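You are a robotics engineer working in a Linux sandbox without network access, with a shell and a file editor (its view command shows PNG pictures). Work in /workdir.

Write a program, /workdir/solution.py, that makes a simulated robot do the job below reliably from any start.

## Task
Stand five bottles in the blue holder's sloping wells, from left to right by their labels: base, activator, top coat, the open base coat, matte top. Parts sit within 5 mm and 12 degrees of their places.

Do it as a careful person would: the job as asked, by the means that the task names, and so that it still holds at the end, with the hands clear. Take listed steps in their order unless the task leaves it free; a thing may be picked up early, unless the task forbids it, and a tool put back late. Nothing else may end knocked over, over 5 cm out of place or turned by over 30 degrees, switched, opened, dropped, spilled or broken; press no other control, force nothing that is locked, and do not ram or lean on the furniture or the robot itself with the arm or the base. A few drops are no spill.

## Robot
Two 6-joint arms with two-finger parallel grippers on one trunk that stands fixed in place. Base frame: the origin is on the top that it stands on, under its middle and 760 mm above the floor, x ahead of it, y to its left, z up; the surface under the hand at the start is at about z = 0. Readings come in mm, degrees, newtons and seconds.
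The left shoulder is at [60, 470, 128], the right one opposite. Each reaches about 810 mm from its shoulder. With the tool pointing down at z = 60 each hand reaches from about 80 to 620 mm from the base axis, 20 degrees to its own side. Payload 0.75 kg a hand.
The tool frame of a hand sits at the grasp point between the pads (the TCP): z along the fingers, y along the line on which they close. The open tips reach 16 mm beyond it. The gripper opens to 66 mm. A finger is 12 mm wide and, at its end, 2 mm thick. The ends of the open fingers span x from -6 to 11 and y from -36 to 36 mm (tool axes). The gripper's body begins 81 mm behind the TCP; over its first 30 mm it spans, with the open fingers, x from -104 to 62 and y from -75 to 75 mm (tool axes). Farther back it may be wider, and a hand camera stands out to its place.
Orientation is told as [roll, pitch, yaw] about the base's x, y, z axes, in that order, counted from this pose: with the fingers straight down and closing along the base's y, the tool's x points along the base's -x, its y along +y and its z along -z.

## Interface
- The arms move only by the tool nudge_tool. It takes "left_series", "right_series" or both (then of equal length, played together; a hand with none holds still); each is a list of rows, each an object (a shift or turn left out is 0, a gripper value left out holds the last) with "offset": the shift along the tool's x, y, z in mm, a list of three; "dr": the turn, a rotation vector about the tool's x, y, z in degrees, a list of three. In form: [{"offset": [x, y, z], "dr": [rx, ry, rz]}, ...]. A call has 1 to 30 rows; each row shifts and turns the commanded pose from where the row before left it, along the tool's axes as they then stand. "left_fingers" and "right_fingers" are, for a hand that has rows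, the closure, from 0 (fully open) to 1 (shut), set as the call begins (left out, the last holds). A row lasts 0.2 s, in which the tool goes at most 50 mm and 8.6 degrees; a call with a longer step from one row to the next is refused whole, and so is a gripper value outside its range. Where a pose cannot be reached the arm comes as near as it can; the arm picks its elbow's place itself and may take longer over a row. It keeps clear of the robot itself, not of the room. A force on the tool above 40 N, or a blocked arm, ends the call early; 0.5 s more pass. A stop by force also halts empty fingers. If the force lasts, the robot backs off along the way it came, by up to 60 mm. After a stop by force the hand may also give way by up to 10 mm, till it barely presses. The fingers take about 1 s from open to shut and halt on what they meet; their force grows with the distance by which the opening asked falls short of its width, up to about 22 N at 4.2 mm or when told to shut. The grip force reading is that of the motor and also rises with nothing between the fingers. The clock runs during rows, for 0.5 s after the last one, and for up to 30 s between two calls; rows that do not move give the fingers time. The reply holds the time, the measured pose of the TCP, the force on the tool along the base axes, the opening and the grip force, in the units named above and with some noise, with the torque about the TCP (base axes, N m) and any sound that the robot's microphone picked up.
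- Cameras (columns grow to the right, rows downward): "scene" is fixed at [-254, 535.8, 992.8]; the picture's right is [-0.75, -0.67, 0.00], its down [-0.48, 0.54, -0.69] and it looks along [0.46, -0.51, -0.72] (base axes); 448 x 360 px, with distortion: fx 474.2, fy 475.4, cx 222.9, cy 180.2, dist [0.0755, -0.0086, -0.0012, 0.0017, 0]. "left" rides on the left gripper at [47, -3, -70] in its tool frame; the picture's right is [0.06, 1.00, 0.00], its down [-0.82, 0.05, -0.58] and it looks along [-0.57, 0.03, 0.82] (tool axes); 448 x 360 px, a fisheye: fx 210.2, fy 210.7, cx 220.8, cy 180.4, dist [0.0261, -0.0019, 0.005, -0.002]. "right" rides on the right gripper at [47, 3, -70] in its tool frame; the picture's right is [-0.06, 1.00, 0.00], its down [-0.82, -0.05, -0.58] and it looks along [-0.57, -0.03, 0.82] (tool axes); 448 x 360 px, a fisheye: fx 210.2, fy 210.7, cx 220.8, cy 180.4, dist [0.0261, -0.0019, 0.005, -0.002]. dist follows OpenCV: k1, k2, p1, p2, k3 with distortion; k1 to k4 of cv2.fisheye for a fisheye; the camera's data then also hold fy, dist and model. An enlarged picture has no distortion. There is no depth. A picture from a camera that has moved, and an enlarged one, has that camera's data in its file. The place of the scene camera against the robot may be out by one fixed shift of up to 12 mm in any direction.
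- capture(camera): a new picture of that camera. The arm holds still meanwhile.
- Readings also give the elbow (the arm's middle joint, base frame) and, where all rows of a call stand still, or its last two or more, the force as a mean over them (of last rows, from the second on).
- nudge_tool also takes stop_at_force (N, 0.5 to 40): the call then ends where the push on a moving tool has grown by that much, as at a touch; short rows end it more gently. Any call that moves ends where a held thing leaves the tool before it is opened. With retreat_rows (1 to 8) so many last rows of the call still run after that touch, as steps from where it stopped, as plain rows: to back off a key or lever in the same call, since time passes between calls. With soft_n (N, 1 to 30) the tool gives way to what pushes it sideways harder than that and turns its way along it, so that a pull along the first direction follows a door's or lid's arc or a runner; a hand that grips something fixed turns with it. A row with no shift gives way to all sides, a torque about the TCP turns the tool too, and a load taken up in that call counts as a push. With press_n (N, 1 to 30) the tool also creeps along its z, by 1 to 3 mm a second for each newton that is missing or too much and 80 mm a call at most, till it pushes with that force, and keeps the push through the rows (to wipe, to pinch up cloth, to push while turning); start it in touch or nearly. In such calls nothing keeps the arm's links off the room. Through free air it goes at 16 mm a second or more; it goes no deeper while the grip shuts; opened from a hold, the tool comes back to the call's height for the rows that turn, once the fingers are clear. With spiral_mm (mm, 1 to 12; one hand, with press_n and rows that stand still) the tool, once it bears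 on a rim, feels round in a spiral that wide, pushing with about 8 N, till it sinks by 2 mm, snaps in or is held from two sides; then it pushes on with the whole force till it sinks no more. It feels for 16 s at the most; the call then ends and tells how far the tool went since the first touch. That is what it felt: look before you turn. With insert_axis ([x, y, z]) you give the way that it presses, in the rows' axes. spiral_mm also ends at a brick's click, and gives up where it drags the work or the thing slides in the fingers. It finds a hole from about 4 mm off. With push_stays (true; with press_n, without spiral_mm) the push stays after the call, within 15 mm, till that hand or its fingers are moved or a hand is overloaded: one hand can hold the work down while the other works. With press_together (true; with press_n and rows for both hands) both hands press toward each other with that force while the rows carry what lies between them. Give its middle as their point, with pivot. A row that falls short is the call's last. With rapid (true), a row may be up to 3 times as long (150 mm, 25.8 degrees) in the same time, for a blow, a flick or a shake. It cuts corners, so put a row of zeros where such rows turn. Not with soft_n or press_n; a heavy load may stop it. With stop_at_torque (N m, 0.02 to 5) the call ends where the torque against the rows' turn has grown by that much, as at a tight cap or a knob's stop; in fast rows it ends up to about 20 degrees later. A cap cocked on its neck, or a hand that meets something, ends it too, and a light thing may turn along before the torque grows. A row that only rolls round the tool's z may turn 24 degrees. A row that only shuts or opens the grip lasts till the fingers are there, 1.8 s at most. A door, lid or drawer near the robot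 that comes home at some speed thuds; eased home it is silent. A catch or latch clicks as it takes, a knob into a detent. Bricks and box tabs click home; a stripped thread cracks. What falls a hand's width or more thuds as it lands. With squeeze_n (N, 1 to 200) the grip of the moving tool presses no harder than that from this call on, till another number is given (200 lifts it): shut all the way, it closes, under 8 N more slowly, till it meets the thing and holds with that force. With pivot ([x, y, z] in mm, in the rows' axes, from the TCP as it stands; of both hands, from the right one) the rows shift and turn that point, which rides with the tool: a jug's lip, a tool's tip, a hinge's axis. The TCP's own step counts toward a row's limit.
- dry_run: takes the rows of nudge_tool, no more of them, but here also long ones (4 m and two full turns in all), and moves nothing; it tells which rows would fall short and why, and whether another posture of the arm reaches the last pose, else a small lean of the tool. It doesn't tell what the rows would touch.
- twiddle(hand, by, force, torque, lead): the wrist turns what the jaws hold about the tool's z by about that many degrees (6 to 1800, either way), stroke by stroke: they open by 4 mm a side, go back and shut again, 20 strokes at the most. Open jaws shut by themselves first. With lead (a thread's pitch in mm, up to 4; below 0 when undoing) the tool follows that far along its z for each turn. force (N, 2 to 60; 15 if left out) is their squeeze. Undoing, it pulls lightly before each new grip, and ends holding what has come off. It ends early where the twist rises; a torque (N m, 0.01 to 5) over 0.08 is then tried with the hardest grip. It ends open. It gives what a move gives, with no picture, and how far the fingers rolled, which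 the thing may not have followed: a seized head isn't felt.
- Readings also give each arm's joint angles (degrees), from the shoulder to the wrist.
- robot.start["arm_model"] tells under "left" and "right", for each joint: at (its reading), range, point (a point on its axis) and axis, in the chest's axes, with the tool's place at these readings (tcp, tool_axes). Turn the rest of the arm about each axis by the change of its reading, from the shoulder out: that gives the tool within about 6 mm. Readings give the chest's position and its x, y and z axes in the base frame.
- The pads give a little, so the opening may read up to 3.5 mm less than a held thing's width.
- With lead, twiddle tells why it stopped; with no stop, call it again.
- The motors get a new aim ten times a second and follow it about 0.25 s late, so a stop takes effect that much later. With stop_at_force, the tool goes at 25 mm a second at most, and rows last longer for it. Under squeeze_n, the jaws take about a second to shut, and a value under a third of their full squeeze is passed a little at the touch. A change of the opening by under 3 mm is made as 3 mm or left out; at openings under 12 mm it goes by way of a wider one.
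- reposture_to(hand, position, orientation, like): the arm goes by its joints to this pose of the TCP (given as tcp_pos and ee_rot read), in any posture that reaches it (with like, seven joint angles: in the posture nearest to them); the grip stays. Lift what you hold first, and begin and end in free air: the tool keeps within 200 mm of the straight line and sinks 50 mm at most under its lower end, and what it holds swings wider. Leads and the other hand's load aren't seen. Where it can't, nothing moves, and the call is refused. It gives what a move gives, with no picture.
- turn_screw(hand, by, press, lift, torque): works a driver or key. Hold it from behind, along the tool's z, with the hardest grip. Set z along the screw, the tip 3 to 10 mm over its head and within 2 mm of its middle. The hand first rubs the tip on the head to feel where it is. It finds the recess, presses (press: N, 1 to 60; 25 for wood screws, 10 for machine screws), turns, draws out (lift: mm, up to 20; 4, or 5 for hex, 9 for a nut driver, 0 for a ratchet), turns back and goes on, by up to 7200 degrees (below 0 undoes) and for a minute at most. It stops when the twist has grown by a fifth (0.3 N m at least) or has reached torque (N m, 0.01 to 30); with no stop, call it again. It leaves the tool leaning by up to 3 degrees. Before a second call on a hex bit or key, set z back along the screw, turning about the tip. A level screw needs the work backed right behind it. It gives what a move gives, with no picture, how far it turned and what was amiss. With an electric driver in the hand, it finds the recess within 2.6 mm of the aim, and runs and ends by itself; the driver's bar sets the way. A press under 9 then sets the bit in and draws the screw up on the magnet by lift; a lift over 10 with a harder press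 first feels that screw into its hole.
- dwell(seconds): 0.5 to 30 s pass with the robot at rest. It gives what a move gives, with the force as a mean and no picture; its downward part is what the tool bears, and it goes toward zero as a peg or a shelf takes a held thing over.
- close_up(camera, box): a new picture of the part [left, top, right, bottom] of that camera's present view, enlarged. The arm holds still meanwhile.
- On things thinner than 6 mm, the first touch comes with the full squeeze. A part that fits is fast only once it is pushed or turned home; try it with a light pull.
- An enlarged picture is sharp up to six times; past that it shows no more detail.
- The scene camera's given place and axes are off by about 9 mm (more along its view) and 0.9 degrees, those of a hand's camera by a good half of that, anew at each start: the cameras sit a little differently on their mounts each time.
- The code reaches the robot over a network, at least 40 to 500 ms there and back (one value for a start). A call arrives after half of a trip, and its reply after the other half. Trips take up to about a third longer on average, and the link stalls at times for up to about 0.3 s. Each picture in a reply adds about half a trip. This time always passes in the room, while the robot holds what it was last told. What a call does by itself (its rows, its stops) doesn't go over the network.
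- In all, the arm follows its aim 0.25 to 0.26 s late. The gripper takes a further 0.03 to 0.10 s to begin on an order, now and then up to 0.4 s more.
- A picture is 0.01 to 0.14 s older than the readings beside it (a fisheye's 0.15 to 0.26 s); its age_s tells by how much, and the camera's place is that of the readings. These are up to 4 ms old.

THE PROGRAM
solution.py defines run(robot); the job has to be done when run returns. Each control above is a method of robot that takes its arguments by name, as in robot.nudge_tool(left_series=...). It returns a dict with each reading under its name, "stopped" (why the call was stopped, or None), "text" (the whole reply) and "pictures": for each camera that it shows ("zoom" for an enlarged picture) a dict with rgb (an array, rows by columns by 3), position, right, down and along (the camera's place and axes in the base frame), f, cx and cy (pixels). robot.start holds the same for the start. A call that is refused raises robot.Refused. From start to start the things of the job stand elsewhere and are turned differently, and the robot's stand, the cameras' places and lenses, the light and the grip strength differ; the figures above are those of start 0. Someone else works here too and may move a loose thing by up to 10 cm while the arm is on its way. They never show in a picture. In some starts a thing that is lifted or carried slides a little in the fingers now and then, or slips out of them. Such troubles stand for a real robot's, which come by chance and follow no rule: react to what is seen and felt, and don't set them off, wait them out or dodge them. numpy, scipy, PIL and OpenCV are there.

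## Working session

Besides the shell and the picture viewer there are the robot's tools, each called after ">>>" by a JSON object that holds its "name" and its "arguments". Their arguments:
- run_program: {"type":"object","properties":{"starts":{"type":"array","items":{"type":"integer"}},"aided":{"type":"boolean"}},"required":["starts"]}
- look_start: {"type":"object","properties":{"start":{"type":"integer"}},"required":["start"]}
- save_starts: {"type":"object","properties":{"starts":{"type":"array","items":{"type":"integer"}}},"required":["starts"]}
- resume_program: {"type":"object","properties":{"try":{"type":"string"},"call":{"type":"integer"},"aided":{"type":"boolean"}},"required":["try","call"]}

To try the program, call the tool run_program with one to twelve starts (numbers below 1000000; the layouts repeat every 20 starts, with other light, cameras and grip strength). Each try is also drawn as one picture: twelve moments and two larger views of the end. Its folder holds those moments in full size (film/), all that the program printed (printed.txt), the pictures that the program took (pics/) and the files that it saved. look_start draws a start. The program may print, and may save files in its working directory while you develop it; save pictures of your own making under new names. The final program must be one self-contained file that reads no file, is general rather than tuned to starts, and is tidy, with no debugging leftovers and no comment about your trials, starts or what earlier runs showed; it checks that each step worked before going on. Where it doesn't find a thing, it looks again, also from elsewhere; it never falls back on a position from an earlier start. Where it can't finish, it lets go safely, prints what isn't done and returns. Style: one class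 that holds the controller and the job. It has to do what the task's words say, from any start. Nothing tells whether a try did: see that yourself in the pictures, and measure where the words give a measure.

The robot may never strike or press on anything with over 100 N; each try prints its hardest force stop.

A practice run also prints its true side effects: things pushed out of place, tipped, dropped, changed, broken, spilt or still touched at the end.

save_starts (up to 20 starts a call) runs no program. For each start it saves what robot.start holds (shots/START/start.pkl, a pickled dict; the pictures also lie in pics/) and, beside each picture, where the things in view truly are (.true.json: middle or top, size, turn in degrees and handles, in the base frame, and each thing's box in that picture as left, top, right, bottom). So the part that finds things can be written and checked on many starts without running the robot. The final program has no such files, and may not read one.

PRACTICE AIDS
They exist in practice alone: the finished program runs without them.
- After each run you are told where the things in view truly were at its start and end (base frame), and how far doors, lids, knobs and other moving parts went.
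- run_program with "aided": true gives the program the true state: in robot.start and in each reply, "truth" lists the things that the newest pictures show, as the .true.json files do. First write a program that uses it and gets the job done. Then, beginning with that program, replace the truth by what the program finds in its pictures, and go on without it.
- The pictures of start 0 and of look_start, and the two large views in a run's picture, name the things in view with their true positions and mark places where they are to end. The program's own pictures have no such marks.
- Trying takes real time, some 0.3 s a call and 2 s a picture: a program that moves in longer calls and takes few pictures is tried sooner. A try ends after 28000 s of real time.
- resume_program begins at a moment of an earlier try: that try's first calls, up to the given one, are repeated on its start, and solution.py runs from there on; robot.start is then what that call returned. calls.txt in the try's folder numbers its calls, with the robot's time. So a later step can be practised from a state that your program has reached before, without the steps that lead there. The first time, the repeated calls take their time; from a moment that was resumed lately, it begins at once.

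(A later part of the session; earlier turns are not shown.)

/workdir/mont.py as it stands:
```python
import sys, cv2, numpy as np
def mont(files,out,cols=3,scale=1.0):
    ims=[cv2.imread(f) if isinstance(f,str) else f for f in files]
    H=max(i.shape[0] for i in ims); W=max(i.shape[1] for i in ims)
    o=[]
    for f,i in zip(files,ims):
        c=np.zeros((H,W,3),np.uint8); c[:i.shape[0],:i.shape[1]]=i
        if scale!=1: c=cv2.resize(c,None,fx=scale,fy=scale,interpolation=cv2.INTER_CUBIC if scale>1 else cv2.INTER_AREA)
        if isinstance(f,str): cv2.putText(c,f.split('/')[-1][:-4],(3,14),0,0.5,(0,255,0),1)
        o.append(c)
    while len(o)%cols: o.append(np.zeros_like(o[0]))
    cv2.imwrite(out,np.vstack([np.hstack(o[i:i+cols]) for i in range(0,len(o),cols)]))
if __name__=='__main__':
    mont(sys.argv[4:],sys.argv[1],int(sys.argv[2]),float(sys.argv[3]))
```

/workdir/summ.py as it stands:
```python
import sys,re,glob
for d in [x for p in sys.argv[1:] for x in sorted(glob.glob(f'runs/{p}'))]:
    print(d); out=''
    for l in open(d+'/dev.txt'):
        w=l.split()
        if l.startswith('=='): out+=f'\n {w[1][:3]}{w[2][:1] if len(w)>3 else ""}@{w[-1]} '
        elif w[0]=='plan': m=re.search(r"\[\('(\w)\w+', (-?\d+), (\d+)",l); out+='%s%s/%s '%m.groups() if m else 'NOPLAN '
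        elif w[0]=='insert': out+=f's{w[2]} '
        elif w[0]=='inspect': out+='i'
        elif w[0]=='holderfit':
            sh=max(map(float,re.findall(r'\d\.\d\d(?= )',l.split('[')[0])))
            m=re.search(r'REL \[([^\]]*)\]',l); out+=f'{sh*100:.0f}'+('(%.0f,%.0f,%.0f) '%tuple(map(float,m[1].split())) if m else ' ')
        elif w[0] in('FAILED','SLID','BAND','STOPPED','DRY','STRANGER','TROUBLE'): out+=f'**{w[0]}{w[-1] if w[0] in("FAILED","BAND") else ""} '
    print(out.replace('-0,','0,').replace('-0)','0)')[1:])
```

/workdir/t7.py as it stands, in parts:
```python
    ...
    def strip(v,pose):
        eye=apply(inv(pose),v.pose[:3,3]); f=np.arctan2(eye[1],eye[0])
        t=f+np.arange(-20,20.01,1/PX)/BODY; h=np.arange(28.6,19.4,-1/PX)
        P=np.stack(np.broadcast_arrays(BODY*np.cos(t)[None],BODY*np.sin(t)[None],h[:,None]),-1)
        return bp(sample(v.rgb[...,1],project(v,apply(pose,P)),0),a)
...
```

>>> {"name": "run_program", "arguments": {"starts": [402,415]}}

```text
start 402: the program ran to its end; ended at 546 s after 399 calls; force stops 0; side effects: none; picture: runs/016_start402/film.png
truly, at the start (base frame, mm): dip base bottle middle [222.0, 105.0, 26.0], turned -60.0 degrees; activator bottle middle [211.0, -49.0, 26.0], turned -117.0 degrees; top coat bottle middle [313.0, 150.0, 26.0], turned -57.0 degrees; base coat gel bottle middle [283.0, -140.0, 26.0], turned -97.0 degrees; matte top coat bottle middle [212.0, 33.0, 26.0], turned -72.0 degrees; top coat brush cap middle [313.0, 150.0, 42.0], turned -57.0 degrees; lilac powder lid middle [325.0, 225.0, 28.0], turned -75.0 degrees; white powder lid middle [415.0, 235.0, 28.0], turned -65.0 degrees; green-stand nail tip middle [311.0, -246.0, 36.0], turned -20.0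 degrees; activator brush cap middle [211.0, -49.0, 42.0], turned -117.0 degrees; base coat gel brush cap middle [349.0, -57.0, 9.0], turned 11.0 degrees; lilac powder jar middle [325.0, 225.0, 15.0], turned -75.0 degrees; white powder jar middle [415.0, 235.0, 15.0], turned -65.0 degrees; gold-stand nail tip middle [236.0, -216.0, 36.0], turned -28.0 degrees; teal marble ink brush cap middle [435.0, -265.0, 40.0], turned -115.0 degrees; dip base brush cap middle [222.0, 105.0, 42.0], turned -60.0 degrees
truly, at the end (base frame, mm): dip base bottle middle [403.0, 82.0, 35.0], turned -94.0 degrees; activator bottle middle [426.0, 40.0, 35.0], turned -108.0 degrees; top coat bottle middle [402.0, 0.0, 35.0], turned -105.0 degrees; base coat gel bottle middle [425.0, -40.0, 35.0], turned -45.0 degrees; matte top coat bottle middle [402.0, -82.0, 35.0], turned -93.0 degrees; blue-stand nail tip middle [246.0, -335.0, 36.0], turned 5.0 degrees; silver-stand nail tip middle [229.0, -275.0, 36.0], turned -10.0 degrees; black-stand nail tip middle [326.0, -310.0, 36.0], turned 10.0 degrees; blue tip stand middle [245.0, -335.0, 18.0], turned 5.0 degrees; emery board middle [215.0, 430.0, 2.0], turned -87.0 degrees; nail art brush middle [215.0, -456.0, 4.0], turned 86.0 degrees; silver tip stand middle [228.0, -275.0, 18.0], turned -10.0 degrees; buffing block middle [235.0, 265.0, 13.0], turned -102.0 degrees; green-stand nail tip middle [311.0, -246.0, 36.0], turned -20.0 degrees; black tip stand middle [325.0, -310.0, 18.0], turned 10.0 degrees; dip tray middle [325.0, 325.0, 8.0], turned -10.0 degrees
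truly, parts that move: sanding bit turns from 0 (shut) to 360 (open) degrees: 0 at the start, 0 to 0 on the way, 0 at the end
trouble bottle record off 54
base: it is not where it was
    at call 57
trouble others unknown 101
activator: no hand can take it to its well
    at call 101
activator: no hand can take it to its well
    at call 101
activator: no hand can take it to its well
    at call 101
trouble holder record off 101
base coat: it is not where it was
    at call 143
trouble low drop 170
base coat: it has slipped out of the fingers
    at call 174
   SLID base coat 214 [  2.3  -0.6 -10.1] [-2.9  0.5]
   SLID matte top 247 [ -0.3   2.5 -13.4] [-0.2 -0.9]
trouble lost in well 263
matte top: pretend lost
    at call 268
trouble insert fails 290
activator: pretend
    at call 293
activator: it does not go into its well
    at call 356
   SLID activator 377 [  0.6   1.8 -20.7] [ 2.1 -1.5]
All five bottles are in.

start 415: the program ran to its end; ended at 711 s after 408 calls; force stops 0; side effects: none; picture: runs/016_start415/film.png
truly, at the start (base frame, mm): dip base bottle middle [214.0, 78.0, 26.0], turned -59.0 degrees; activator bottle middle [217.0, -79.0, 26.0], turned -111.0 degrees; top coat bottle middle [298.0, 142.0, 26.0], turned -33.0 degrees; base coat gel bottle middle [290.0, -152.0, 26.0], turned -89.0 degrees; matte top coat bottle middle [203.0, -2.0, 26.0], turned -36.0 degrees; top coat brush cap middle [298.0, 142.0, 42.0], turned -33.0 degrees; activator brush cap middle [217.0, -79.0, 42.0], turned -111.0 degrees; dip base brush cap middle [214.0, 78.0, 42.0], turned -59.0 degrees; lilac powder lid middle [325.0, 225.0, 28.0], turned -75.0 degrees; base coat gel brush cap middle [345.0, -61.0, 9.0], turned 18.0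 degrees; lilac powder jar middle [325.0, 225.0, 15.0], turned -75.0 degrees; white powder lid middle [415.0, 235.0, 28.0], turned -65.0 degrees; green-stand nail tip middle [311.0, -246.0, 36.0], turned -20.0 degrees; matte top coat brush cap middle [203.0, -2.0, 40.0], turned -36.0 degrees; gold-stand nail tip middle [236.0, -216.0, 36.0], turned -28.0 degrees; glitter finger rest middle [319.0, 2.0, 11.0], turned -90.0 degrees
truly, at the end (base frame, mm): dip base bottle middle [404.0, 83.0, 35.0], turned -89.0 degrees; activator bottle middle [427.0, 41.0, 35.0], turned -101.0 degrees; top coat bottle middle [403.0, 0.0, 35.0], turned -107.0 degrees; base coat gel bottle middle [427.0, -40.0, 35.0], turned -164.0 degrees; matte top coat bottle middle [404.0, -82.0, 35.0], turned -73.0 degrees; blue-stand nail tip middle [246.0, -335.0, 36.0], turned 5.0 degrees; silver-stand nail tip middle [229.0, -275.0, 36.0], turned -10.0 degrees; black-stand nail tip middle [326.0, -310.0, 36.0], turned 10.0 degrees; blue tip stand middle [245.0, -335.0, 18.0], turned 5.0 degrees; green-stand nail tip middle [311.0, -246.0, 36.0], turned -20.0 degrees; silver tip stand middle [228.0, -275.0, 18.0], turned -10.0 degrees; buffing block middle [235.0, 265.0, 13.0], turned -102.0 degrees; emery board middle [215.0, 430.0, 2.0], turned -87.0 degrees; sanding bit middle [315.0, 441.0, 23.0], turned to 0.0 degrees (shut 0.0, open 360.0); gold-stand nail tip middle [236.0, -216.0, 36.0], turned -28.0 degrees; black tip stand middle [325.0, -310.0, 18.0], turned 10.0 degrees
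truly, parts that move: sanding bit turns from 0 (shut) to 360 (open) degrees: 0 at the start, 0 to 0 on the way, 0 at the end; thirty second key slides from 0 (shut) to 2 (open) mm: -0 at the start, -0 to -0 on the way, -0 at the end; lamp tray slides from 0 (shut) to 110 (open) mm: 0 at the start, 0 to 0 on the way, 0 at the end
trouble bottle record off 54
base: it is not where it was
    at call 57
   SLID base 85 [  3.   -1.9 -20.3] [-4.3  1.9]
trouble others unknown 105
activator: no hand can take it to its well
    at call 105
activator: no hand can take it to its well
    at call 105
activator: no hand can take it to its well
    at call 105
trouble holder record off 105
base coat: it is not where it was
    at call 147
trouble low drop 175
base coat: it has slipped out of the fingers
    at call 179
   SLID base coat 210 [ 0.6 -4.7 -1.4] [-0.9  5.4]
base coat: it is not seen sitting in its well
    at call 230
trouble lost in well 259
matte top: pretend lost
    at call 264
trouble insert fails 286
activator: pretend
    at call 289
base coat: it is not where it was
    at call 333
base coat: the fingers did not get hold of it
    at call 391
base coat: the fingers did not get hold of it
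    at call 404
Not in their wells: base coat
```

```bash
cd /workdir && python3 summ.py '016*'; python3 mont.py v/a.png 4 0.75 runs/016_start415/fit{210,214,218,220,222,224,226,228,230}.jpg runs/016_start415/fit3{33,8,9}*.jpg 2>&1 | tail -1; sed -n '/== base coat 18/,/== matte/p' runs/016_start415/dev.txt | tail -48 | cut -c1-175
```

```text
runs/016_start402
 bas@4 95 100 99 iiiii**TROUBLE l48/30 **FAILED57 
 bas@57 il16/42 94(-28,-5,64) s-16 87(-2,-2,34) 85(1,2,15) 92(-1,1,5) 91(-2,0,2) 86(1,1,-9) 86(0,0,-18) 81 
 act@101 **TROUBLE NOPLAN **FAILED101 
 act@101 NOPLAN **FAILED101 
 act@101 NOPLAN **FAILED101 
 topc@101 **TROUBLE l32/42 49(-30,1,57) 96(-63,66,41) 99(-33,-2,54) s-16 86(-1,0,34) 87(0,0,15) 90(-1,0,7) 90(-1,2,0) 86(-1,0,-10) 89(0,1,-16) 81 
 basc@139 r0/42 **FAILED143 
 basc@143 iir8/42 **TROUBLE **FAILED174 28 
 basc@178 ir-24/30 **BAND214 **SLID 95(-28,-6,43) 89(-26,-2,51) s32 68(0,-2,26) 75(0,2,18) 75(-3,0,8) 69(-2,-1,-1) 75(-2,0,-6) 77(-1,0,-15) 64 
 matt@234 r16/42 **SLID 97(-33,3,60) s0 100(-1,-1,29) 100(-4,2,19) 100(-2,1,10) 100(-2,0,3) 98(1,-1,-10) 100(0,0,-17) **TROUBLE **FAILED268 79 
 act@272 l-48/30 93(-26,4,63) **TROUBLE **FAILED293 
 act@300 r24/36 86(-23,-5,42) s48 93(-4,1,31) 84(-3,-1,19) 87(0,-1,7) 84(-2,0,0) 91(-2,-1,-9) **BAND330 94(1,-1,-20) 93(-3,0,34) 87(-2,-1,24) 87(-2,0,6) 80(-2,0,1) 94(-2,0,-8) **BAND342 94(1,-1,-20) 86(-5,-2,35) 88(-3,0,18) 87(-2,0,8) 88(-2,0,2) 89(0,-1,-8) **BAND354 97(-1,-1,-16) **FAILED356 
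 act@363 l-120/30 **SLID 93(-26,4,64) s-32 89(-2,-1,30) 88(-2,0,16) 84(-3,0,7) 86(-3,0,1) 91(0,1,-8) 96(0,1,-14) 77 
runs/016_start415
 bas@4 94 100 99 iiiii**TROUBLE l-8/30 **FAILED57 
 bas@57 il16/42 **BAND85 **SLID 99(-41,-17,38) 99(-28,-1,59) s-8 88(-2,-2,32) 81(1,2,15) 83(-1,1,7) 87(0,1,1) 84(-2,0,-5) 89(0,0,-18) 82 
 act@105 **TROUBLE NOPLAN **FAILED105 
 act@105 NOPLAN **FAILED105 
 act@105 NOPLAN **FAILED105 
 topc@105 **TROUBLE l56/42 56(-28,3,57) 98(-63,69,42) 100(-33,-2,54) s-16 88(-1,-1,33) 85(0,1,16) 87(-2,1,6) 89(-2,0,1) 88(0,1,-9) 88(-1,0,-15) 80 
 basc@143 r-8/42 **FAILED147 
 basc@147 i**DRY ir8/42 **TROUBLE **FAILED179 39 
 basc@183 ir104/42 **SLID 88(-27,18,62) s24 64(-1,2,34) 80(0,-1,15) 81(0,0,5) 68(-2,0,1) 85(-1,1,-10) 77(-1,1,-16) 76 **FAILED230 
 matt@230 r32/42 87(-29,6,54) s-8 76(0,0,31) 80(-1,0,15) 76(-1,0,7) 81(-1,0,1) 67(0,1,-9) 61(0,0,-15) **TROUBLE **FAILED264 60 
 act@268 l-48/30 91(-41,-17,56) **TROUBLE **FAILED289 
 act@296 l-120/30 88(-27,-1,58) s-32 80(-2,-2,31) 80(-2,0,20) 84(-1,0,9) 83(-2,0,1) 77(-2,-1,-6) 75(0,1,-17) 78 
 basc@329 r56/30 **FAILED333 
 basc@333 iiiir64/30 **FAILED391 
 basc@393 r-40/30 **FAILED404 
AttributeError: 'NoneType' object has no attribute 'shape'
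     fit 195 dark 4 0.64 [-5.4 -0.5  6.1  0.6 -1.4  0. ] [ 291.6 -154.5    6.1] ax[-0.02 -0.01  1.  ]
     fit 195 open 4 0.96 [-5.4 -0.6  6.   0.5 -1.3  0. ] [ 291.6 -154.6    6. ] ax[-0.02 -0.01  1.  ]
     colours dark False band [114  72  38] sh [16 19 16] cap [170 148 133]
     colours open True band [115  72  38] sh [16 19 16] cap [171 148 133]
     read base coat [0.64 0.41 0.63 0.74 0.39] yaw -88
  plan base coat [ 288.8 -155.5    4.4] ax[-0. -0.  1.] 77 [('right', 104, 42), ('right', 112, 42), ('right', 120, 42)] 0.7s
   travel 197 right [ 303.7 -215.2  121.7] ax[-0.16  0.65 -0.74] True err [ 1.1 -2.3 -1.7 -0.5 -0.3 -0.4] lean [4.99 1.25]
     fit 198 open 1 0.91 [-16.4  -3.6  -5.    2.9   3.1   0. ] [ 272.4 -159.1   -0.6] ax[ 0.05 -0.05  1.  ]
     read None [0.35 0.23 0.26 0.29 0.22] yaw -88
   spots 199 o0.99(282,-172) p0.68(210,-112) d0.62(111,284) p0.56(336,-100)
    glide 200 err [-1.  -0.8 -1.9 -0.5 -0.1 -0.1] F [0.2, 0.5, 2.0] gap 34.0
     fit 201 open 1 0.84 [ 0.5  1.9  3.9 -0.5 -0.6  0. ] [ 279.6 -163.5   -0.8] ax[-0.01  0.01  1.  ]
     read None [0.28 0.3  0.29 0.28 0.26] yaw -88
    glide 202 err [ 3.4  1.1  2.4  0.4 -0.8  0.1] F [-1.0, -2.2, -0.6] gap 34.0
     fit 203 open 1 0.81 [ 1.2  1.6  0.1 -0.   0.1 -0. ] [ 280.  -161.3   -0.4] ax[0. 0. 1.]
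     read None [0.23 0.29 0.23 0.25 0.25] yaw -88
    glide 204 err [-2.1 -0.3 -1.2 -0.2  0.1  0.2] F [-1.3, -1.3, 0.5] gap 34.0
     fit 205 open 1 0.81 [ 0.4 -0.2  0.5 -0.  -0.   0. ] [ 280.5 -161.5    0.1] ax[-0.  0.  1.]
     read None [0.27 0.29 0.28 0.27 0.26] yaw -88
    glide 206 err [ 0.3 -0.7  1.2  0.2  0.1  0.1] F [1.0, 1.4, 0.0] gap 34.0
     fit 207 open 1 0.80 [-0.3  0.5  0.1 -0.  -0.   0. ] [ 280.1 -160.9    0.2] ax[-0.  0.  1.]
     read None [0.22 0.28 0.27 0.27 0.25] yaw -88
    glide 209 err [ 2.1  0.9  4.1  0.4 -0.9 -0.7] F [0.1, -0.4, -2.9] gap 11.5
     fit 210 open 1 0.74 [ 0.5 -3.3  0.8 -0.4  0.1  0. ] [ 279.8 -164.9   41.9] ax[0.01 0.01 1.  ]
     fit 210 open 48 0.85 [ 0.7 -4.7 -5.4 -5.4 -1.1  0. ] [ 280.1 -166.2   39.7] ax[-0.01  0.1   0.99]
     hold [47.6 -0.4 -3.9 -0.2 55.2]
   SLID [ 0.61 -4.73 -1.43]
   travel 213 right [444.8 -41.6 149.9] ax[ 0.35  0.28 -0.9 ] True err [-0.3 -1.1  0.2 -0.3  0.2  0.2] lean [1.54 1.16]
     holderfit 215 0.88 [ -5.8 -21.5  -4.4  -2.8   0.1   6.3] [410.7 -12.   30.3] REL [-26.8  17.6  61.6] [-0.3 -5.5]
  insert spin 24
    glide 216 err [ 0.3 -1.8 -1.5 -0.4 -0.   0. ] F [0.5, 0.7, 1.0] gap 11.5
     holderfit 217 0.64 [-1.4 -0.  -0.2 -0.1 -0.4  0.5] [408.7 -11.8  30.5] REL [-0.7  1.9 34.3] [ 0.4 -0.8]
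    glide 218 err [ 0.1  0.7  4.9  0.2 -0.7 -0.1] F [3.4, 3.6, -1.3] gap 11.5
     holderfit 219 0.80 [-0.5  0.2 -0.  -0.1 -0.   0.2] [408.2 -11.6  30.6] REL [ 0.5 -1.1 15.3] [0.6 0. ]
    glide 220 err [-0.2 -0.3  2.3  0.3 -0.   0.1] F [3.0, 3.1, -0.1] gap 11.5
     holderfit 221 0.81 [-0.1  0.4  0.5 -0.  -0.   0.1] [408.1 -11.2  31.1] REL [ 0.1 -0.2  5.3] [0.  0.1]
    glide 222 err [ 0.8 -0.4 -0.5  0.2  0.1 -0. ] F [2.2, 2.2, -0.5] gap 11.5
     holderfit 223 0.68 [-0.   0.  -0.1 -0.  -0.   0. ] [408.  -11.1  31.1] REL [-1.9  0.4  1. ] [-0.1  0.1]
    glide 224 err [ 1.1 -1.3 -0.3  0.  -0.1 -0.1] F [-0.8, 0.2, 1.1] gap 11.5
     holderfit 225 0.85 [ 0.4  0.3 -0.2  0.   0.  -0.1] [408.4 -10.9  30.9] REL [-1.4  1.4 -9.5] [0.1 0.1]
    glide 226 err [ 0.5 -1.  -1.5  0.   0.2 -0.3] F [-0.2, -0.5, 1.6] gap 11.5
     holderfit 227 0.77 [ 1.   0.1  0.  -0.1 -0.   0.1] [409.4 -10.8  30.9] REL [ -1.1   0.9 -15.8] [-0.2  0. ]
    glide 229 err [-0.7  2.2  2.3  0.  -0.   0.2] F [2.4, 3.6, 0.1] gap 27.5
     holderfit 230 0.76 [-1.2  0.8  0.6 -0.  -0.   0.1] [408.3  -9.9  31.5]
     fit 230 open 1 0.57 [-1.1  1.   2.2  1.  -0.2 -0.5] [413.1 -49.9  15.1] ax[0.42 0.01 0.91]
     fit 230 open 3 0.68 [-2.5  0.9  4.3  2.2  0.3 -1. ] [411.7 -50.   17.2] ax[ 0.43 -0.01  0.9 ]
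  FAILED base coat 230
== matte top 230
```

View /workdir/v/a.png

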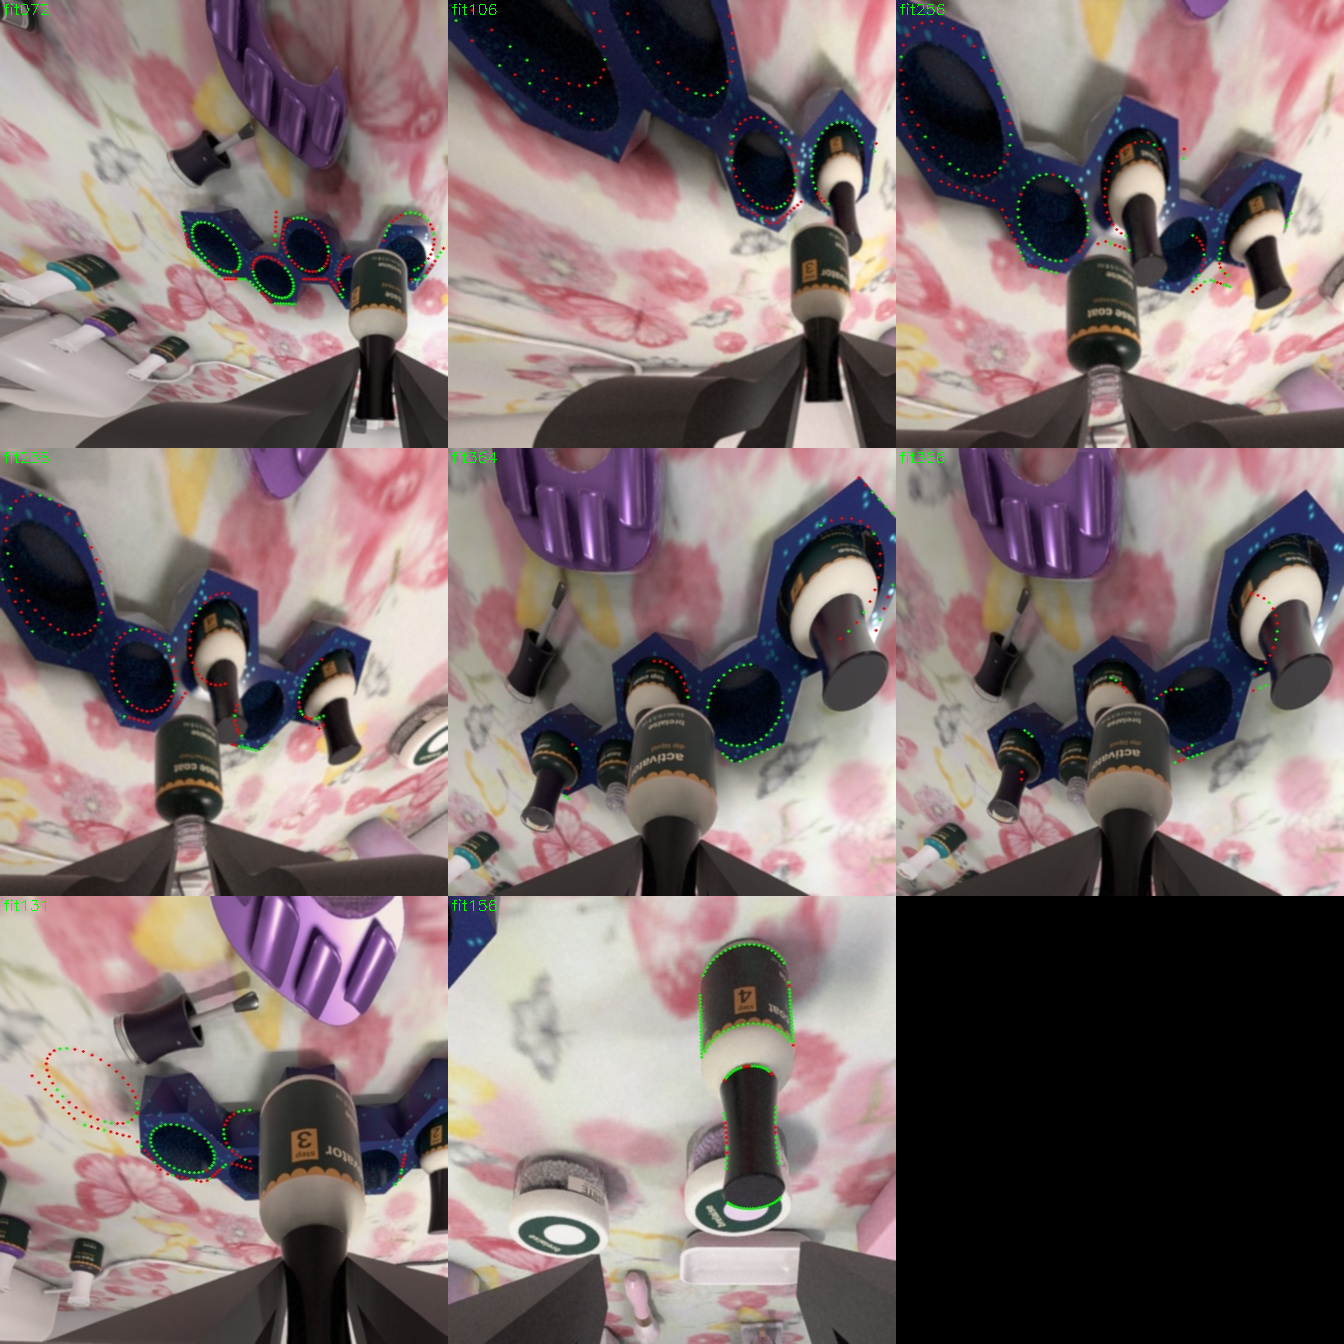

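```bash
cd /workdir && ls runs/016_start415/fit{2[0-3],3[3-9],40}*.jpg | sed 's#.*/fit##;s#.jpg##' | tr '\n' ' '; python3 mont.py v/a.png 4 0.8 runs/016_start415/fit{207,210,227,230,333}.jpg runs/016_start402/fit{328,330,342}.jpg; sed -n '/== base coat 329/,$p' runs/016_start415/dev.txt | grep -v "colours\|spots\|read None" | cut -c1-150 | head -90
```

```text
201 203 205 207 210 215 217 219 221 223 225 227 230 233 236 238 333 345 349 353 357 361 365 370 375 380 383 386 388 390 396 399 401 403 == base coat 329
  plan base coat [411.7 -50.   17.2] ax[ 0.43 -0.01  0.9 ] 3 [('right', 56, 30), ('right', 48, 30), ('right', 64, 30)] 0.8s
   travel 332 right [443.2 -90.  144. ] ax[-0.12  0.43 -0.9 ] True err [ 2.1  1.1  2.   0.7 -0.8 -0. ] lean [ 3.87 -1.54]
     fit 333 open 1 0.27 [-23.3   1.5  23.1  -1.5  -1.5   0.7] [388.4 -48.4  40.4] ax[0.4  0.02 0.92]
  FAILED base coat 333
== base coat 333
   travel 335 right [ 175. -130.  175.] ax[ 0.34  0.   -0.94] True err [ 0.9  1.2  0.2  0.   0.7 -0.1] lean [ 3.87 -1.54]
   travel 339 left [175. 130. 175.] ax[ 0.34  0.   -0.94] True err [ 0.1 -2.3 -0.4 -0.4  0.8 -0.3] lean [-3.32  2.41]
  inspect 340 [330.  -82.   14.3]
   travel 343 right [263.5 -93.7 125.4] ax[ 0.63  0.11 -0.77] True err [ 1.5 -2.7 -2.2 -0.9  0.3 -0.1] lean [ 3.87 -1.54]
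     fit 345 pale 4 0.25 [  4.3   6.9 -10.4  -0.1   3.2   0. ] [364.3 -69.1 -10.4] ax[0.06 0.   1.  ]
     fit 345 dark 4 0.29 [ -5.9 -10.9   6.4   1.   -0.1   0. ] [354.1 -86.9   6.4] ax[-0.   -0.02  1.  ]
     fit 345 open 4 0.36 [-27.9  -5.1   5.   -4.1   1.6   0. ] [332.1 -81.1   5. ] ax[0.03 0.07 1.  ]
  inspect 345 [ 390.  -256.    14.3]
   travel 347 right [ 323.5 -267.7  125.4] ax[ 0.63  0.11 -0.77] True err [ 0.8 -1.7  1.  -0.3 -0.2 -0.3] lean [ 3.87 -1.54]
     fit 349 pale 4 0.58 [0.4 2.8 2.4 1.  3.7 0. ] [ 444.4 -265.2    2.4] ax[ 0.06 -0.02  1.  ]
     fit 349 dark 4 0.82 [-5.7  2.7  7.4  1.8  1.2  0. ] [ 438.3 -265.3    7.4] ax[ 0.02 -0.03  1.  ]
     fit 349 open 4 0.76 [-4.6  2.6  7.4  1.2 -0.2  0. ] [ 439.4 -265.4    7.4] ax[-0.   -0.02  1.  ]
  inspect 349 [459.  -25.   14.3]
   travel 351 right [392.5 -36.7 125.4] ax[ 0.63  0.11 -0.77] True err [ 0.7  0.2  1.1  0.3 -0.  -0.2] lean [ 1.71 -1.4 ]
     fit 353 pale 4 0.48 [-2.9 -1.9 13.5 -2.6  1.2  0. ] [450.1 -50.9  13.5] ax[0.02 0.05 1.  ]
     fit 353 dark 4 0.36 [-0.7 32.3  7.6 88.4 -1.7 -1.7] [452.3 -16.7   7.6] ax[-0.04 -1.    0.03]
     fit 353 open 4 0.50 [-13.3   0.2  13.8  -2.1   2.3   0. ] [439.7 -48.8  13.8] ax[0.04 0.04 1.  ]
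  inspect 353 [ 546.  -256.    14.3]
   travel 355 right [ 494.3 -265.1  135.9] ax[ 0.49  0.09 -0.87] True err [ 0.2 -2.8  6.1 -0.1 -1.2 -0.3] lean [ 1.71 -1.4 ]
     fit 357 pale 4 0.59 [-0.   1.7  4.1 -1.  -0.6  0. ] [ 549.  -275.3    4.1] ax[-0.01  0.02  1.  ]
     fit 357 dark 4 0.75 [-0.2  1.6  5.5 -1.4 -2.2  0. ] [ 548.8 -275.4    5.5] ax[-0.04  0.02  1.  ]
     fit 357 open 4 0.73 [ 0.4  1.7  5.4 -1.1 -2.9  0. ] [ 549.4 -275.3    5.4] ax[-0.05  0.02  1.  ]
   travel 359 right [ 509.2 -313.1  135.9] ax[ 0.32  0.38 -0.87] True err [ 1.  -0.   4.5 -0.  -0.8 -0.2] lean [3.97 0.73]
     fit 361 pale 4 0.53 [ 0.9  1.1 -5.6  1.7 -0.8  0. ] [ 540.9 -266.9   -5.6] ax[-0.01 -0.03  1.  ]
     fit 361 dark 4 0.86 [-3.4 -3.2  0.3  0.4  0.8  0. ] [ 536.6 -271.2    0.3] ax[ 0.01 -0.01  1.  ]
     fit 361 open 4 0.73 [-3.1 -2.6  0.2  1.2  0.4  0. ] [ 536.9 -270.6    0.2] ax[ 0.01 -0.02  1.  ]
   travel 363 right [ 482.6 -234.7  125.4] ax[ 0.53 -0.37 -0.77] True err [-1.6 -0.8 -3.4 -0.4  0.6 -0.3] lean [2.7  0.78]
     fit 365 pale 4 0.57 [-3.   2.6  2.1  1.1  3.9  0. ] [ 549.  -277.4    2.1] ax[ 0.07 -0.02  1.  ]
     fit 365 dark 4 0.77 [-6.   4.5  7.9 -1.9  0.5  0. ] [ 546.  -275.5    7.9] ax[0.01 0.03 1.  ]
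     fit 365 open 4 0.68 [-5.9  4.5  7.8 -1.7  0.4  0. ] [ 546.1 -275.5    7.8] ax[0.01 0.03 1.  ]
   travel 368 right [ 547.  -339.5  125.4] ax[ 0.    0.64 -0.77] True err [ 1.  -1.7  3.9 -0.2 -1.2  0.1] lean [ 3.95 -0.42]
     fit 370 pale 4 0.66 [-1.   3.1 -0.1  0.4 -0.   0. ] [ 536.  -270.9   -0.1] ax[-0.   -0.01  1.  ]
     fit 370 dark 4 0.95 [-1.   3.2 -0.2  0.9 -0.1  0. ] [ 536.  -270.8   -0.2] ax[-0.   -0.02  1.  ]
     fit 370 open 4 0.77 [-1.2  4.7 -0.6  2.4  0.2  0. ] [ 535.8 -269.3   -0.6] ax[ 0.   -0.04  1.  ]
   travel 373 right [ 502.4 -216.1  125.4] ax[ 0.32 -0.56 -0.77] True err [-2.  -0.8 -2.5 -0.   0.8  0.1] lean [1.56 0.12]
     fit 375 pale 4 0.52 [-4.   3.4  3.5  1.7  2.2  0. ] [ 548.  -282.6    3.5] ax[ 0.04 -0.03  1.  ]
     fit 375 dark 4 0.68 [-5.9  7.   9.2 -1.4 -0.1  0. ] [ 546.1 -279.     9.2] ax[-0.    0.02  1.  ]
     fit 375 open 4 0.71 [-5.7  6.2  9.1 -2.4 -0.1  0. ] [ 546.3 -279.8    9.1] ax[-0.    0.04  1.  ]
   travel 378 right [ 574.6 -335.9  125.4] ax[-0.27  0.58 -0.77] True err [-0.1  0.   2.5  0.3 -0.7  0.6] lean [ 3.66 -1.04]
     fit 380 pale 4 0.68 [ 0.3  1.1  1.9  1.4 -1.1  0. ] [ 540.3 -272.9    1.9] ax[-0.02 -0.02  1.  ]
     fit 380 dark 4 0.94 [-0.7  2.6 -0.4  0.9 -1.1  0. ] [ 539.3 -271.4   -0.4] ax[-0.02 -0.02  1.  ]
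     fit 380 open 4 0.71 [-1.3  3.7 -0.7  2.1 -0.4  0. ] [ 538.7 -270.3   -0.7] ax[-0.01 -0.04  1.  ]
  plan base coat [ 537.7 -274.9   -2.6] ax[ 0. -0.  1.] 53 [('right', 64, 30), ('right', 56, 30), ('right', 72, 30)] 0.7s
   travel 382 right [ 517.6 -316.2  126. ] ax[ 0.22  0.45 -0.87] True err [ 0.2 -0.   5.   0.1 -0.6  0.1] lean [ 1.76 -0.04]
     fit 383 open 1 0.73 [ 1.2  0.7  1.  -0.2 -0.8 -0. ] [ 539.  -274.2   -1.6] ax[-0.01  0.    1.  ]
    glide 385 err [-0.1 -0.6 -3.9 -0.2  0.4 -0.3] F [0.6, 0.4, 1.1] gap 34.0
     fit 386 open 1 0.74 [ 1.1  0.3  1.7 -0.3  0.  -0. ] [ 538.4 -273.5   -0. ] ax[0. 0. 1.]
    glide 387 err [ 2.2  0.5  2.5  0.  -0.5 -0.2] F [-2.9, -0.4, -0.4] gap 34.0
     fit 388 open 1 0.76 [ 0.7  0.5  0.  -0.   0.1 -0. ] [ 539.2 -272.6    0.1] ax[0. 0. 1.]
    glide 389 err [ 1.7 -0.2  0.4  0.2 -0.3  0.2] F [-2.6, -1.0, 0.2] gap 34.0
     fit 390 open 1 0.76 [ 0.6 -0.2  0.  -0.   0.  -0. ] [ 539.8 -272.8    0.1] ax[0. 0. 1.]
  FAILED base coat 391
    glide 393 err [ 0.6 -0.8  2.1 -0.2 -0.2 -0.4] F [3.8, 1.1, -1.3] gap 31.0
== base coat 393
  plan base coat [ 539.8 -272.8    0.1] ax[0. 0. 1.] 53 [('right', -40, 30), ('right', -48, 30), ('right', -56, 30)] 0.7s
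   travel 395 right [ 504.6 -243.2  128.8] ax[ 0.38 -0.32 -0.87] True err [-2.8  0.7 -3.  -0.1  0.8  0.3] lean [2.46 0.38]
     fit 396 open 1 0.76 [ 6.  -5.4  7.1 -2.3 -0.5  0. ] [ 545.8 -278.2    7.2] ax[-0.01  0.04  1.  ]
    glide 398 err [-0.8 -2.9 -2.7 -0.4  0.4 -0.4] F [0.6, -0.3, 1.4] gap 34.0
     fit 399 open 1 0.72 [-0.7 -0.3  1.8  0.4  0.5 -0. ] [ 544.1 -273.6    7.4] ax[ 0.01 -0.01  1.  ]
    glide 400 err [ 0.1 -0.5  1.4  0.  -0.  -0. ] F [-1.0, -0.6, 0.5] gap 34.0
     fit 401 open 1 0.74 [-0.1 -0.9  0.1  0.1  0.1 -0. ] [ 544.7 -275.     7.7] ax[ 0. -0.  1.]
    glide 402 err [ 0.1 -1.  -0.3 -0.1 -0.2  0.1] F [0.2, 0.5, 1.2] gap 34.0
     fit 403 open 1 0.76 [ 0.1 -0.  -0.1  0.1  0.1 -0. ] [ 544.9 -275.1    7.7] ax[ 0. -0.  1.]
  FAILED base coat 404
    glide 406 err [-0.3 -0.8  0.5  0.2 -0.2 -0.1] F [0.1, -0.8, -1.5] gap 30.5
```

View /workdir/v/a.png

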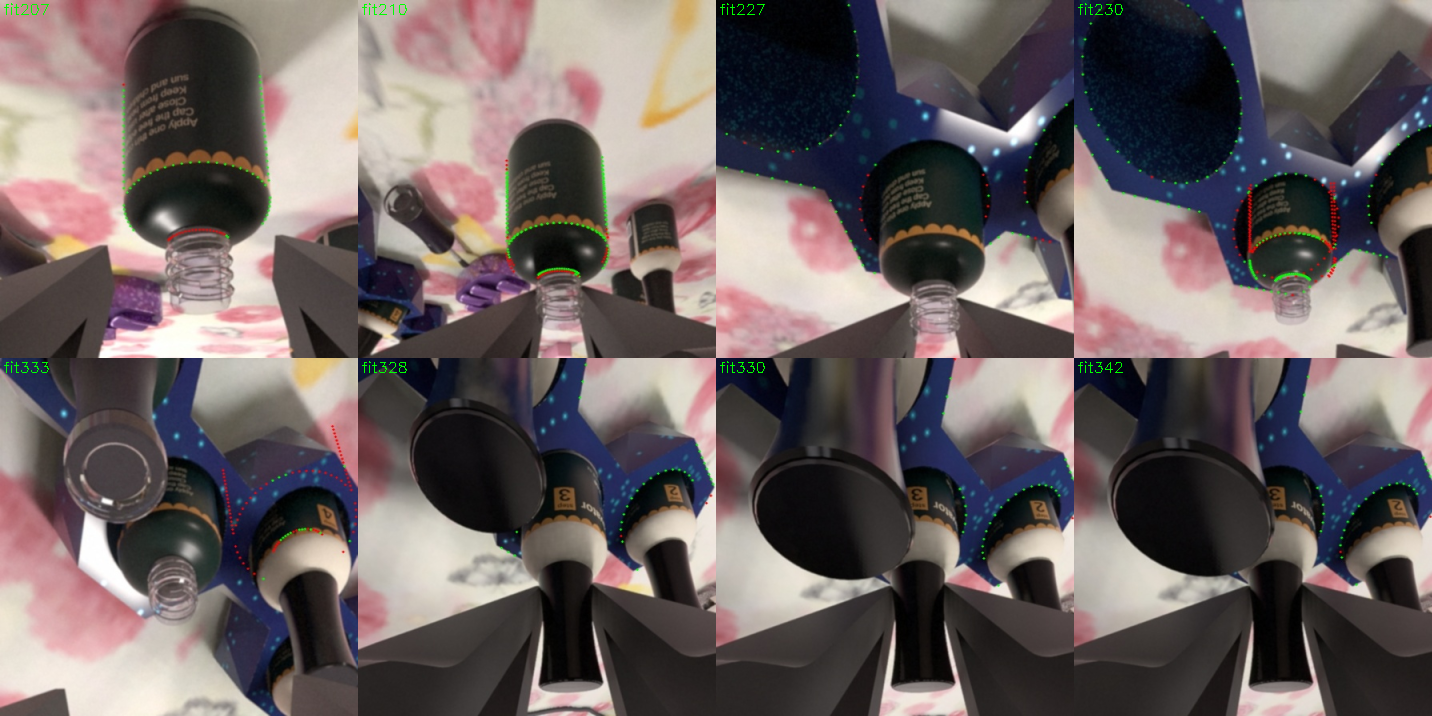

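```bash
cd /workdir && python3 rec.py sol16.py runs/016_start415 2>&1 | tail -2; cat > t23.py <<'E'
import re,glob,numpy as np
rows=[]
for f in sorted(glob.glob('runs/01[456]*/dev.txt')):
    L=open(f).read().split('\n')
    for i,l in enumerate(L):
        if re.match(r'\s+fit \d+ pale',l) and re.match(r'\s+fit \d+ dark',L[i+1]) and re.match(r'\s+fit \d+ open',L[i+2]):
            sh=[float(x.split()[4]) for x in L[i:i+3]]; rest=[]
            for x in L[i+3:i+8]:
                if x.strip().startswith(('colours','read')): rest.append(x.strip())
                else: break
            lab=next((re.match(r'read (.*?) \[',x)[1] for x in rest if x.startswith('read')),'-')
            ok=[x.split()[1] for x in rest if x.startswith('colours') and x.split()[2]=='True']
            rows.append((lab,sh,ok,f[14:17],l.split()[1],rest,re.findall(r'\[([^\]]*)\]',l)[1]))
for lab in ('base','activator','top coat','base coat','matte top'):
    a=np.array([r[1] for r in rows if r[0]==lab]); print(lab,len(a),'min',a.min(0),'max',a.max(0))
for r in rows:
    if r[0] in('None','-'): print(r[3],r[4],r[0],r[1],r[2],r[6],(r[5] or [''])[-2 if r[0]=='None' else -1][12:])
E
python3 t23.py
```

```text
ended End()
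/workdir/runs/016_start415 24
base 17 min [0.86 0.56 0.39] max [1.   0.75 0.79]
activator 15 min [0.84 0.64 0.33] max [0.99 0.74 0.77]
top coat 18 min [0.88 0.58 0.4 ] max [0.99 0.75 0.77]
base coat 19 min [0.32 0.58 0.86] max [0.66 0.75 0.99]
matte top 18 min [0.51 0.91 0.74] max [0.71 1.   0.77]
304 41 None [0.82, 0.69, 0.71] ['pale']  205.3 -127.9   -1.5  False band [142  86  48] sh [146 131 122] cap [32 29 28]
304 45 None [0.89, 0.63, 0.35] ['pale']  207.2 -127.3    2.5  False band [175 114  62] sh [204 190 180] cap [38 33 33]
330 41 None [0.82, 0.68, 0.7] ['pale']  221.8 -161.4    1.7  False band [116  69  38] sh [113  99  92] cap [28 25 25]
330 45 None [0.91, 0.48, 0.41] ['pale']  219.4 -165.5   -1.8  True band [133  84  49] sh [167 154 144] cap [33 30 31]
330 53 None [0.38, 0.55, 0.88] ['open']  281.2 -220.     9.2  True band [116  72  40] sh [15 20 19] cap [118 113 113]
330 57 None [0.59, 0.67, 0.87] ['open']  276.2 -225.2   -2.2  True band [123  79  44] sh [21 27 26] cap [141 102 116]
402 29 None [0.98, 0.63, 0.73] ['pale'] 215.8 -51.3   1.5  False band [110  66  35] sh [115  98  90] cap [26 23 22]
402 33 None [0.96, 0.75, 0.44] ['pale'] 216.5 -50.3   2.4  False band [139  86  44] sh [158 142 130] cap [28 24 23]
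408 37 None [0.92, 0.62, 0.77] ['pale'] 233.6  48.7   2.7  False band [108  66  38] sh [99 85 79] cap [26 21 22]
411 32 None [0.93, 0.64, 0.41] ['pale', 'dark'] 232.9  23.   -4.3  True band [99 84 75] sh [53 46 42] cap [28 23 23]
414 37 None [0.89, 0.66, 0.45] ['pale'] 216.7 102.3   5.9  False band [126  75  44] sh [118 102  99] cap [31 26 28]
415 37 None [0.86, 0.7, 0.71] ['pale'] 219.5 -81.5   7.7  False band [119  67  33] sh [122 100  86] cap [27 21 19]
415 41 None [0.99, 0.69, 0.48] ['pale'] 219.8 -82.3   7.3  False band [130  75  38] sh [132 112  96] cap [27 22 20]
402 29 None [0.95, 0.7, 0.74] ['pale'] 215.7 -51.2   1.5  False band [110  66  35] sh [114  98  89] cap [26 23 22]
402 33 None [0.99, 0.75, 0.49] ['pale'] 216.7 -50.4   2.2  False band [140  87  44] sh [159 143 131] cap [28 24 24]
402 190 None [0.61, 0.62, 0.99] ['open']  283.3 -145.2    0.6  True band [125  82  44] sh [17 22 19] cap [154 144 140]
402 194 None [0.6, 0.69, 0.96] ['open']  282.  -141.4    4.2  True band [120  80  45] sh [18 23 21] cap [138 101 105]
415 37 None [0.88, 0.72, 0.38] ['pale'] 219.2 -81.4   7.6  False band [117  66  34] sh [120  99  85] cap [27 22 19]
415 41 None [0.97, 0.69, 0.49] ['pale'] 219.6 -82.2   7.1  False band [129  76  38] sh [127 107  92] cap [27 22 19]
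415 345 - [0.25, 0.29, 0.36] [] 364.3 -69.1 -10.4 
415 349 - [0.58, 0.82, 0.76] []  444.4 -265.2    2.4  False band [126  78  44] sh [22 85 88] cap [165 139 134]
415 353 - [0.48, 0.36, 0.5] [] 450.1 -50.9  13.5 
415 357 None [0.59, 0.75, 0.73] ['open']  549.  -275.3    4.1  True band [127  77  42] sh [45 39 43] cap [169 147 145]
415 361 None [0.53, 0.86, 0.73] ['open']  540.9 -266.9   -5.6  True band [115  69  38] sh [36 30 34] cap [165 143 141]
415 365 None [0.57, 0.77, 0.68] ['open']  549.  -277.4    2.1  True band [139  88  46] sh [40 35 39] cap [184 163 162]
415 370 None [0.66, 0.95, 0.77] ['open']  536.  -270.9   -0.1  True band [93 57 31] sh [30 25 27] cap [135 114 112]
415 375 None [0.52, 0.68, 0.71] ['open']  548.  -282.6    3.5  True band [140  87  46] sh [36 31 34] cap [160 136 133]
415 380 None [0.68, 0.94, 0.71] ['open']  540.3 -272.9    1.9  True band [96 59 32] sh [29 24 25] cap [132 112 110]
```

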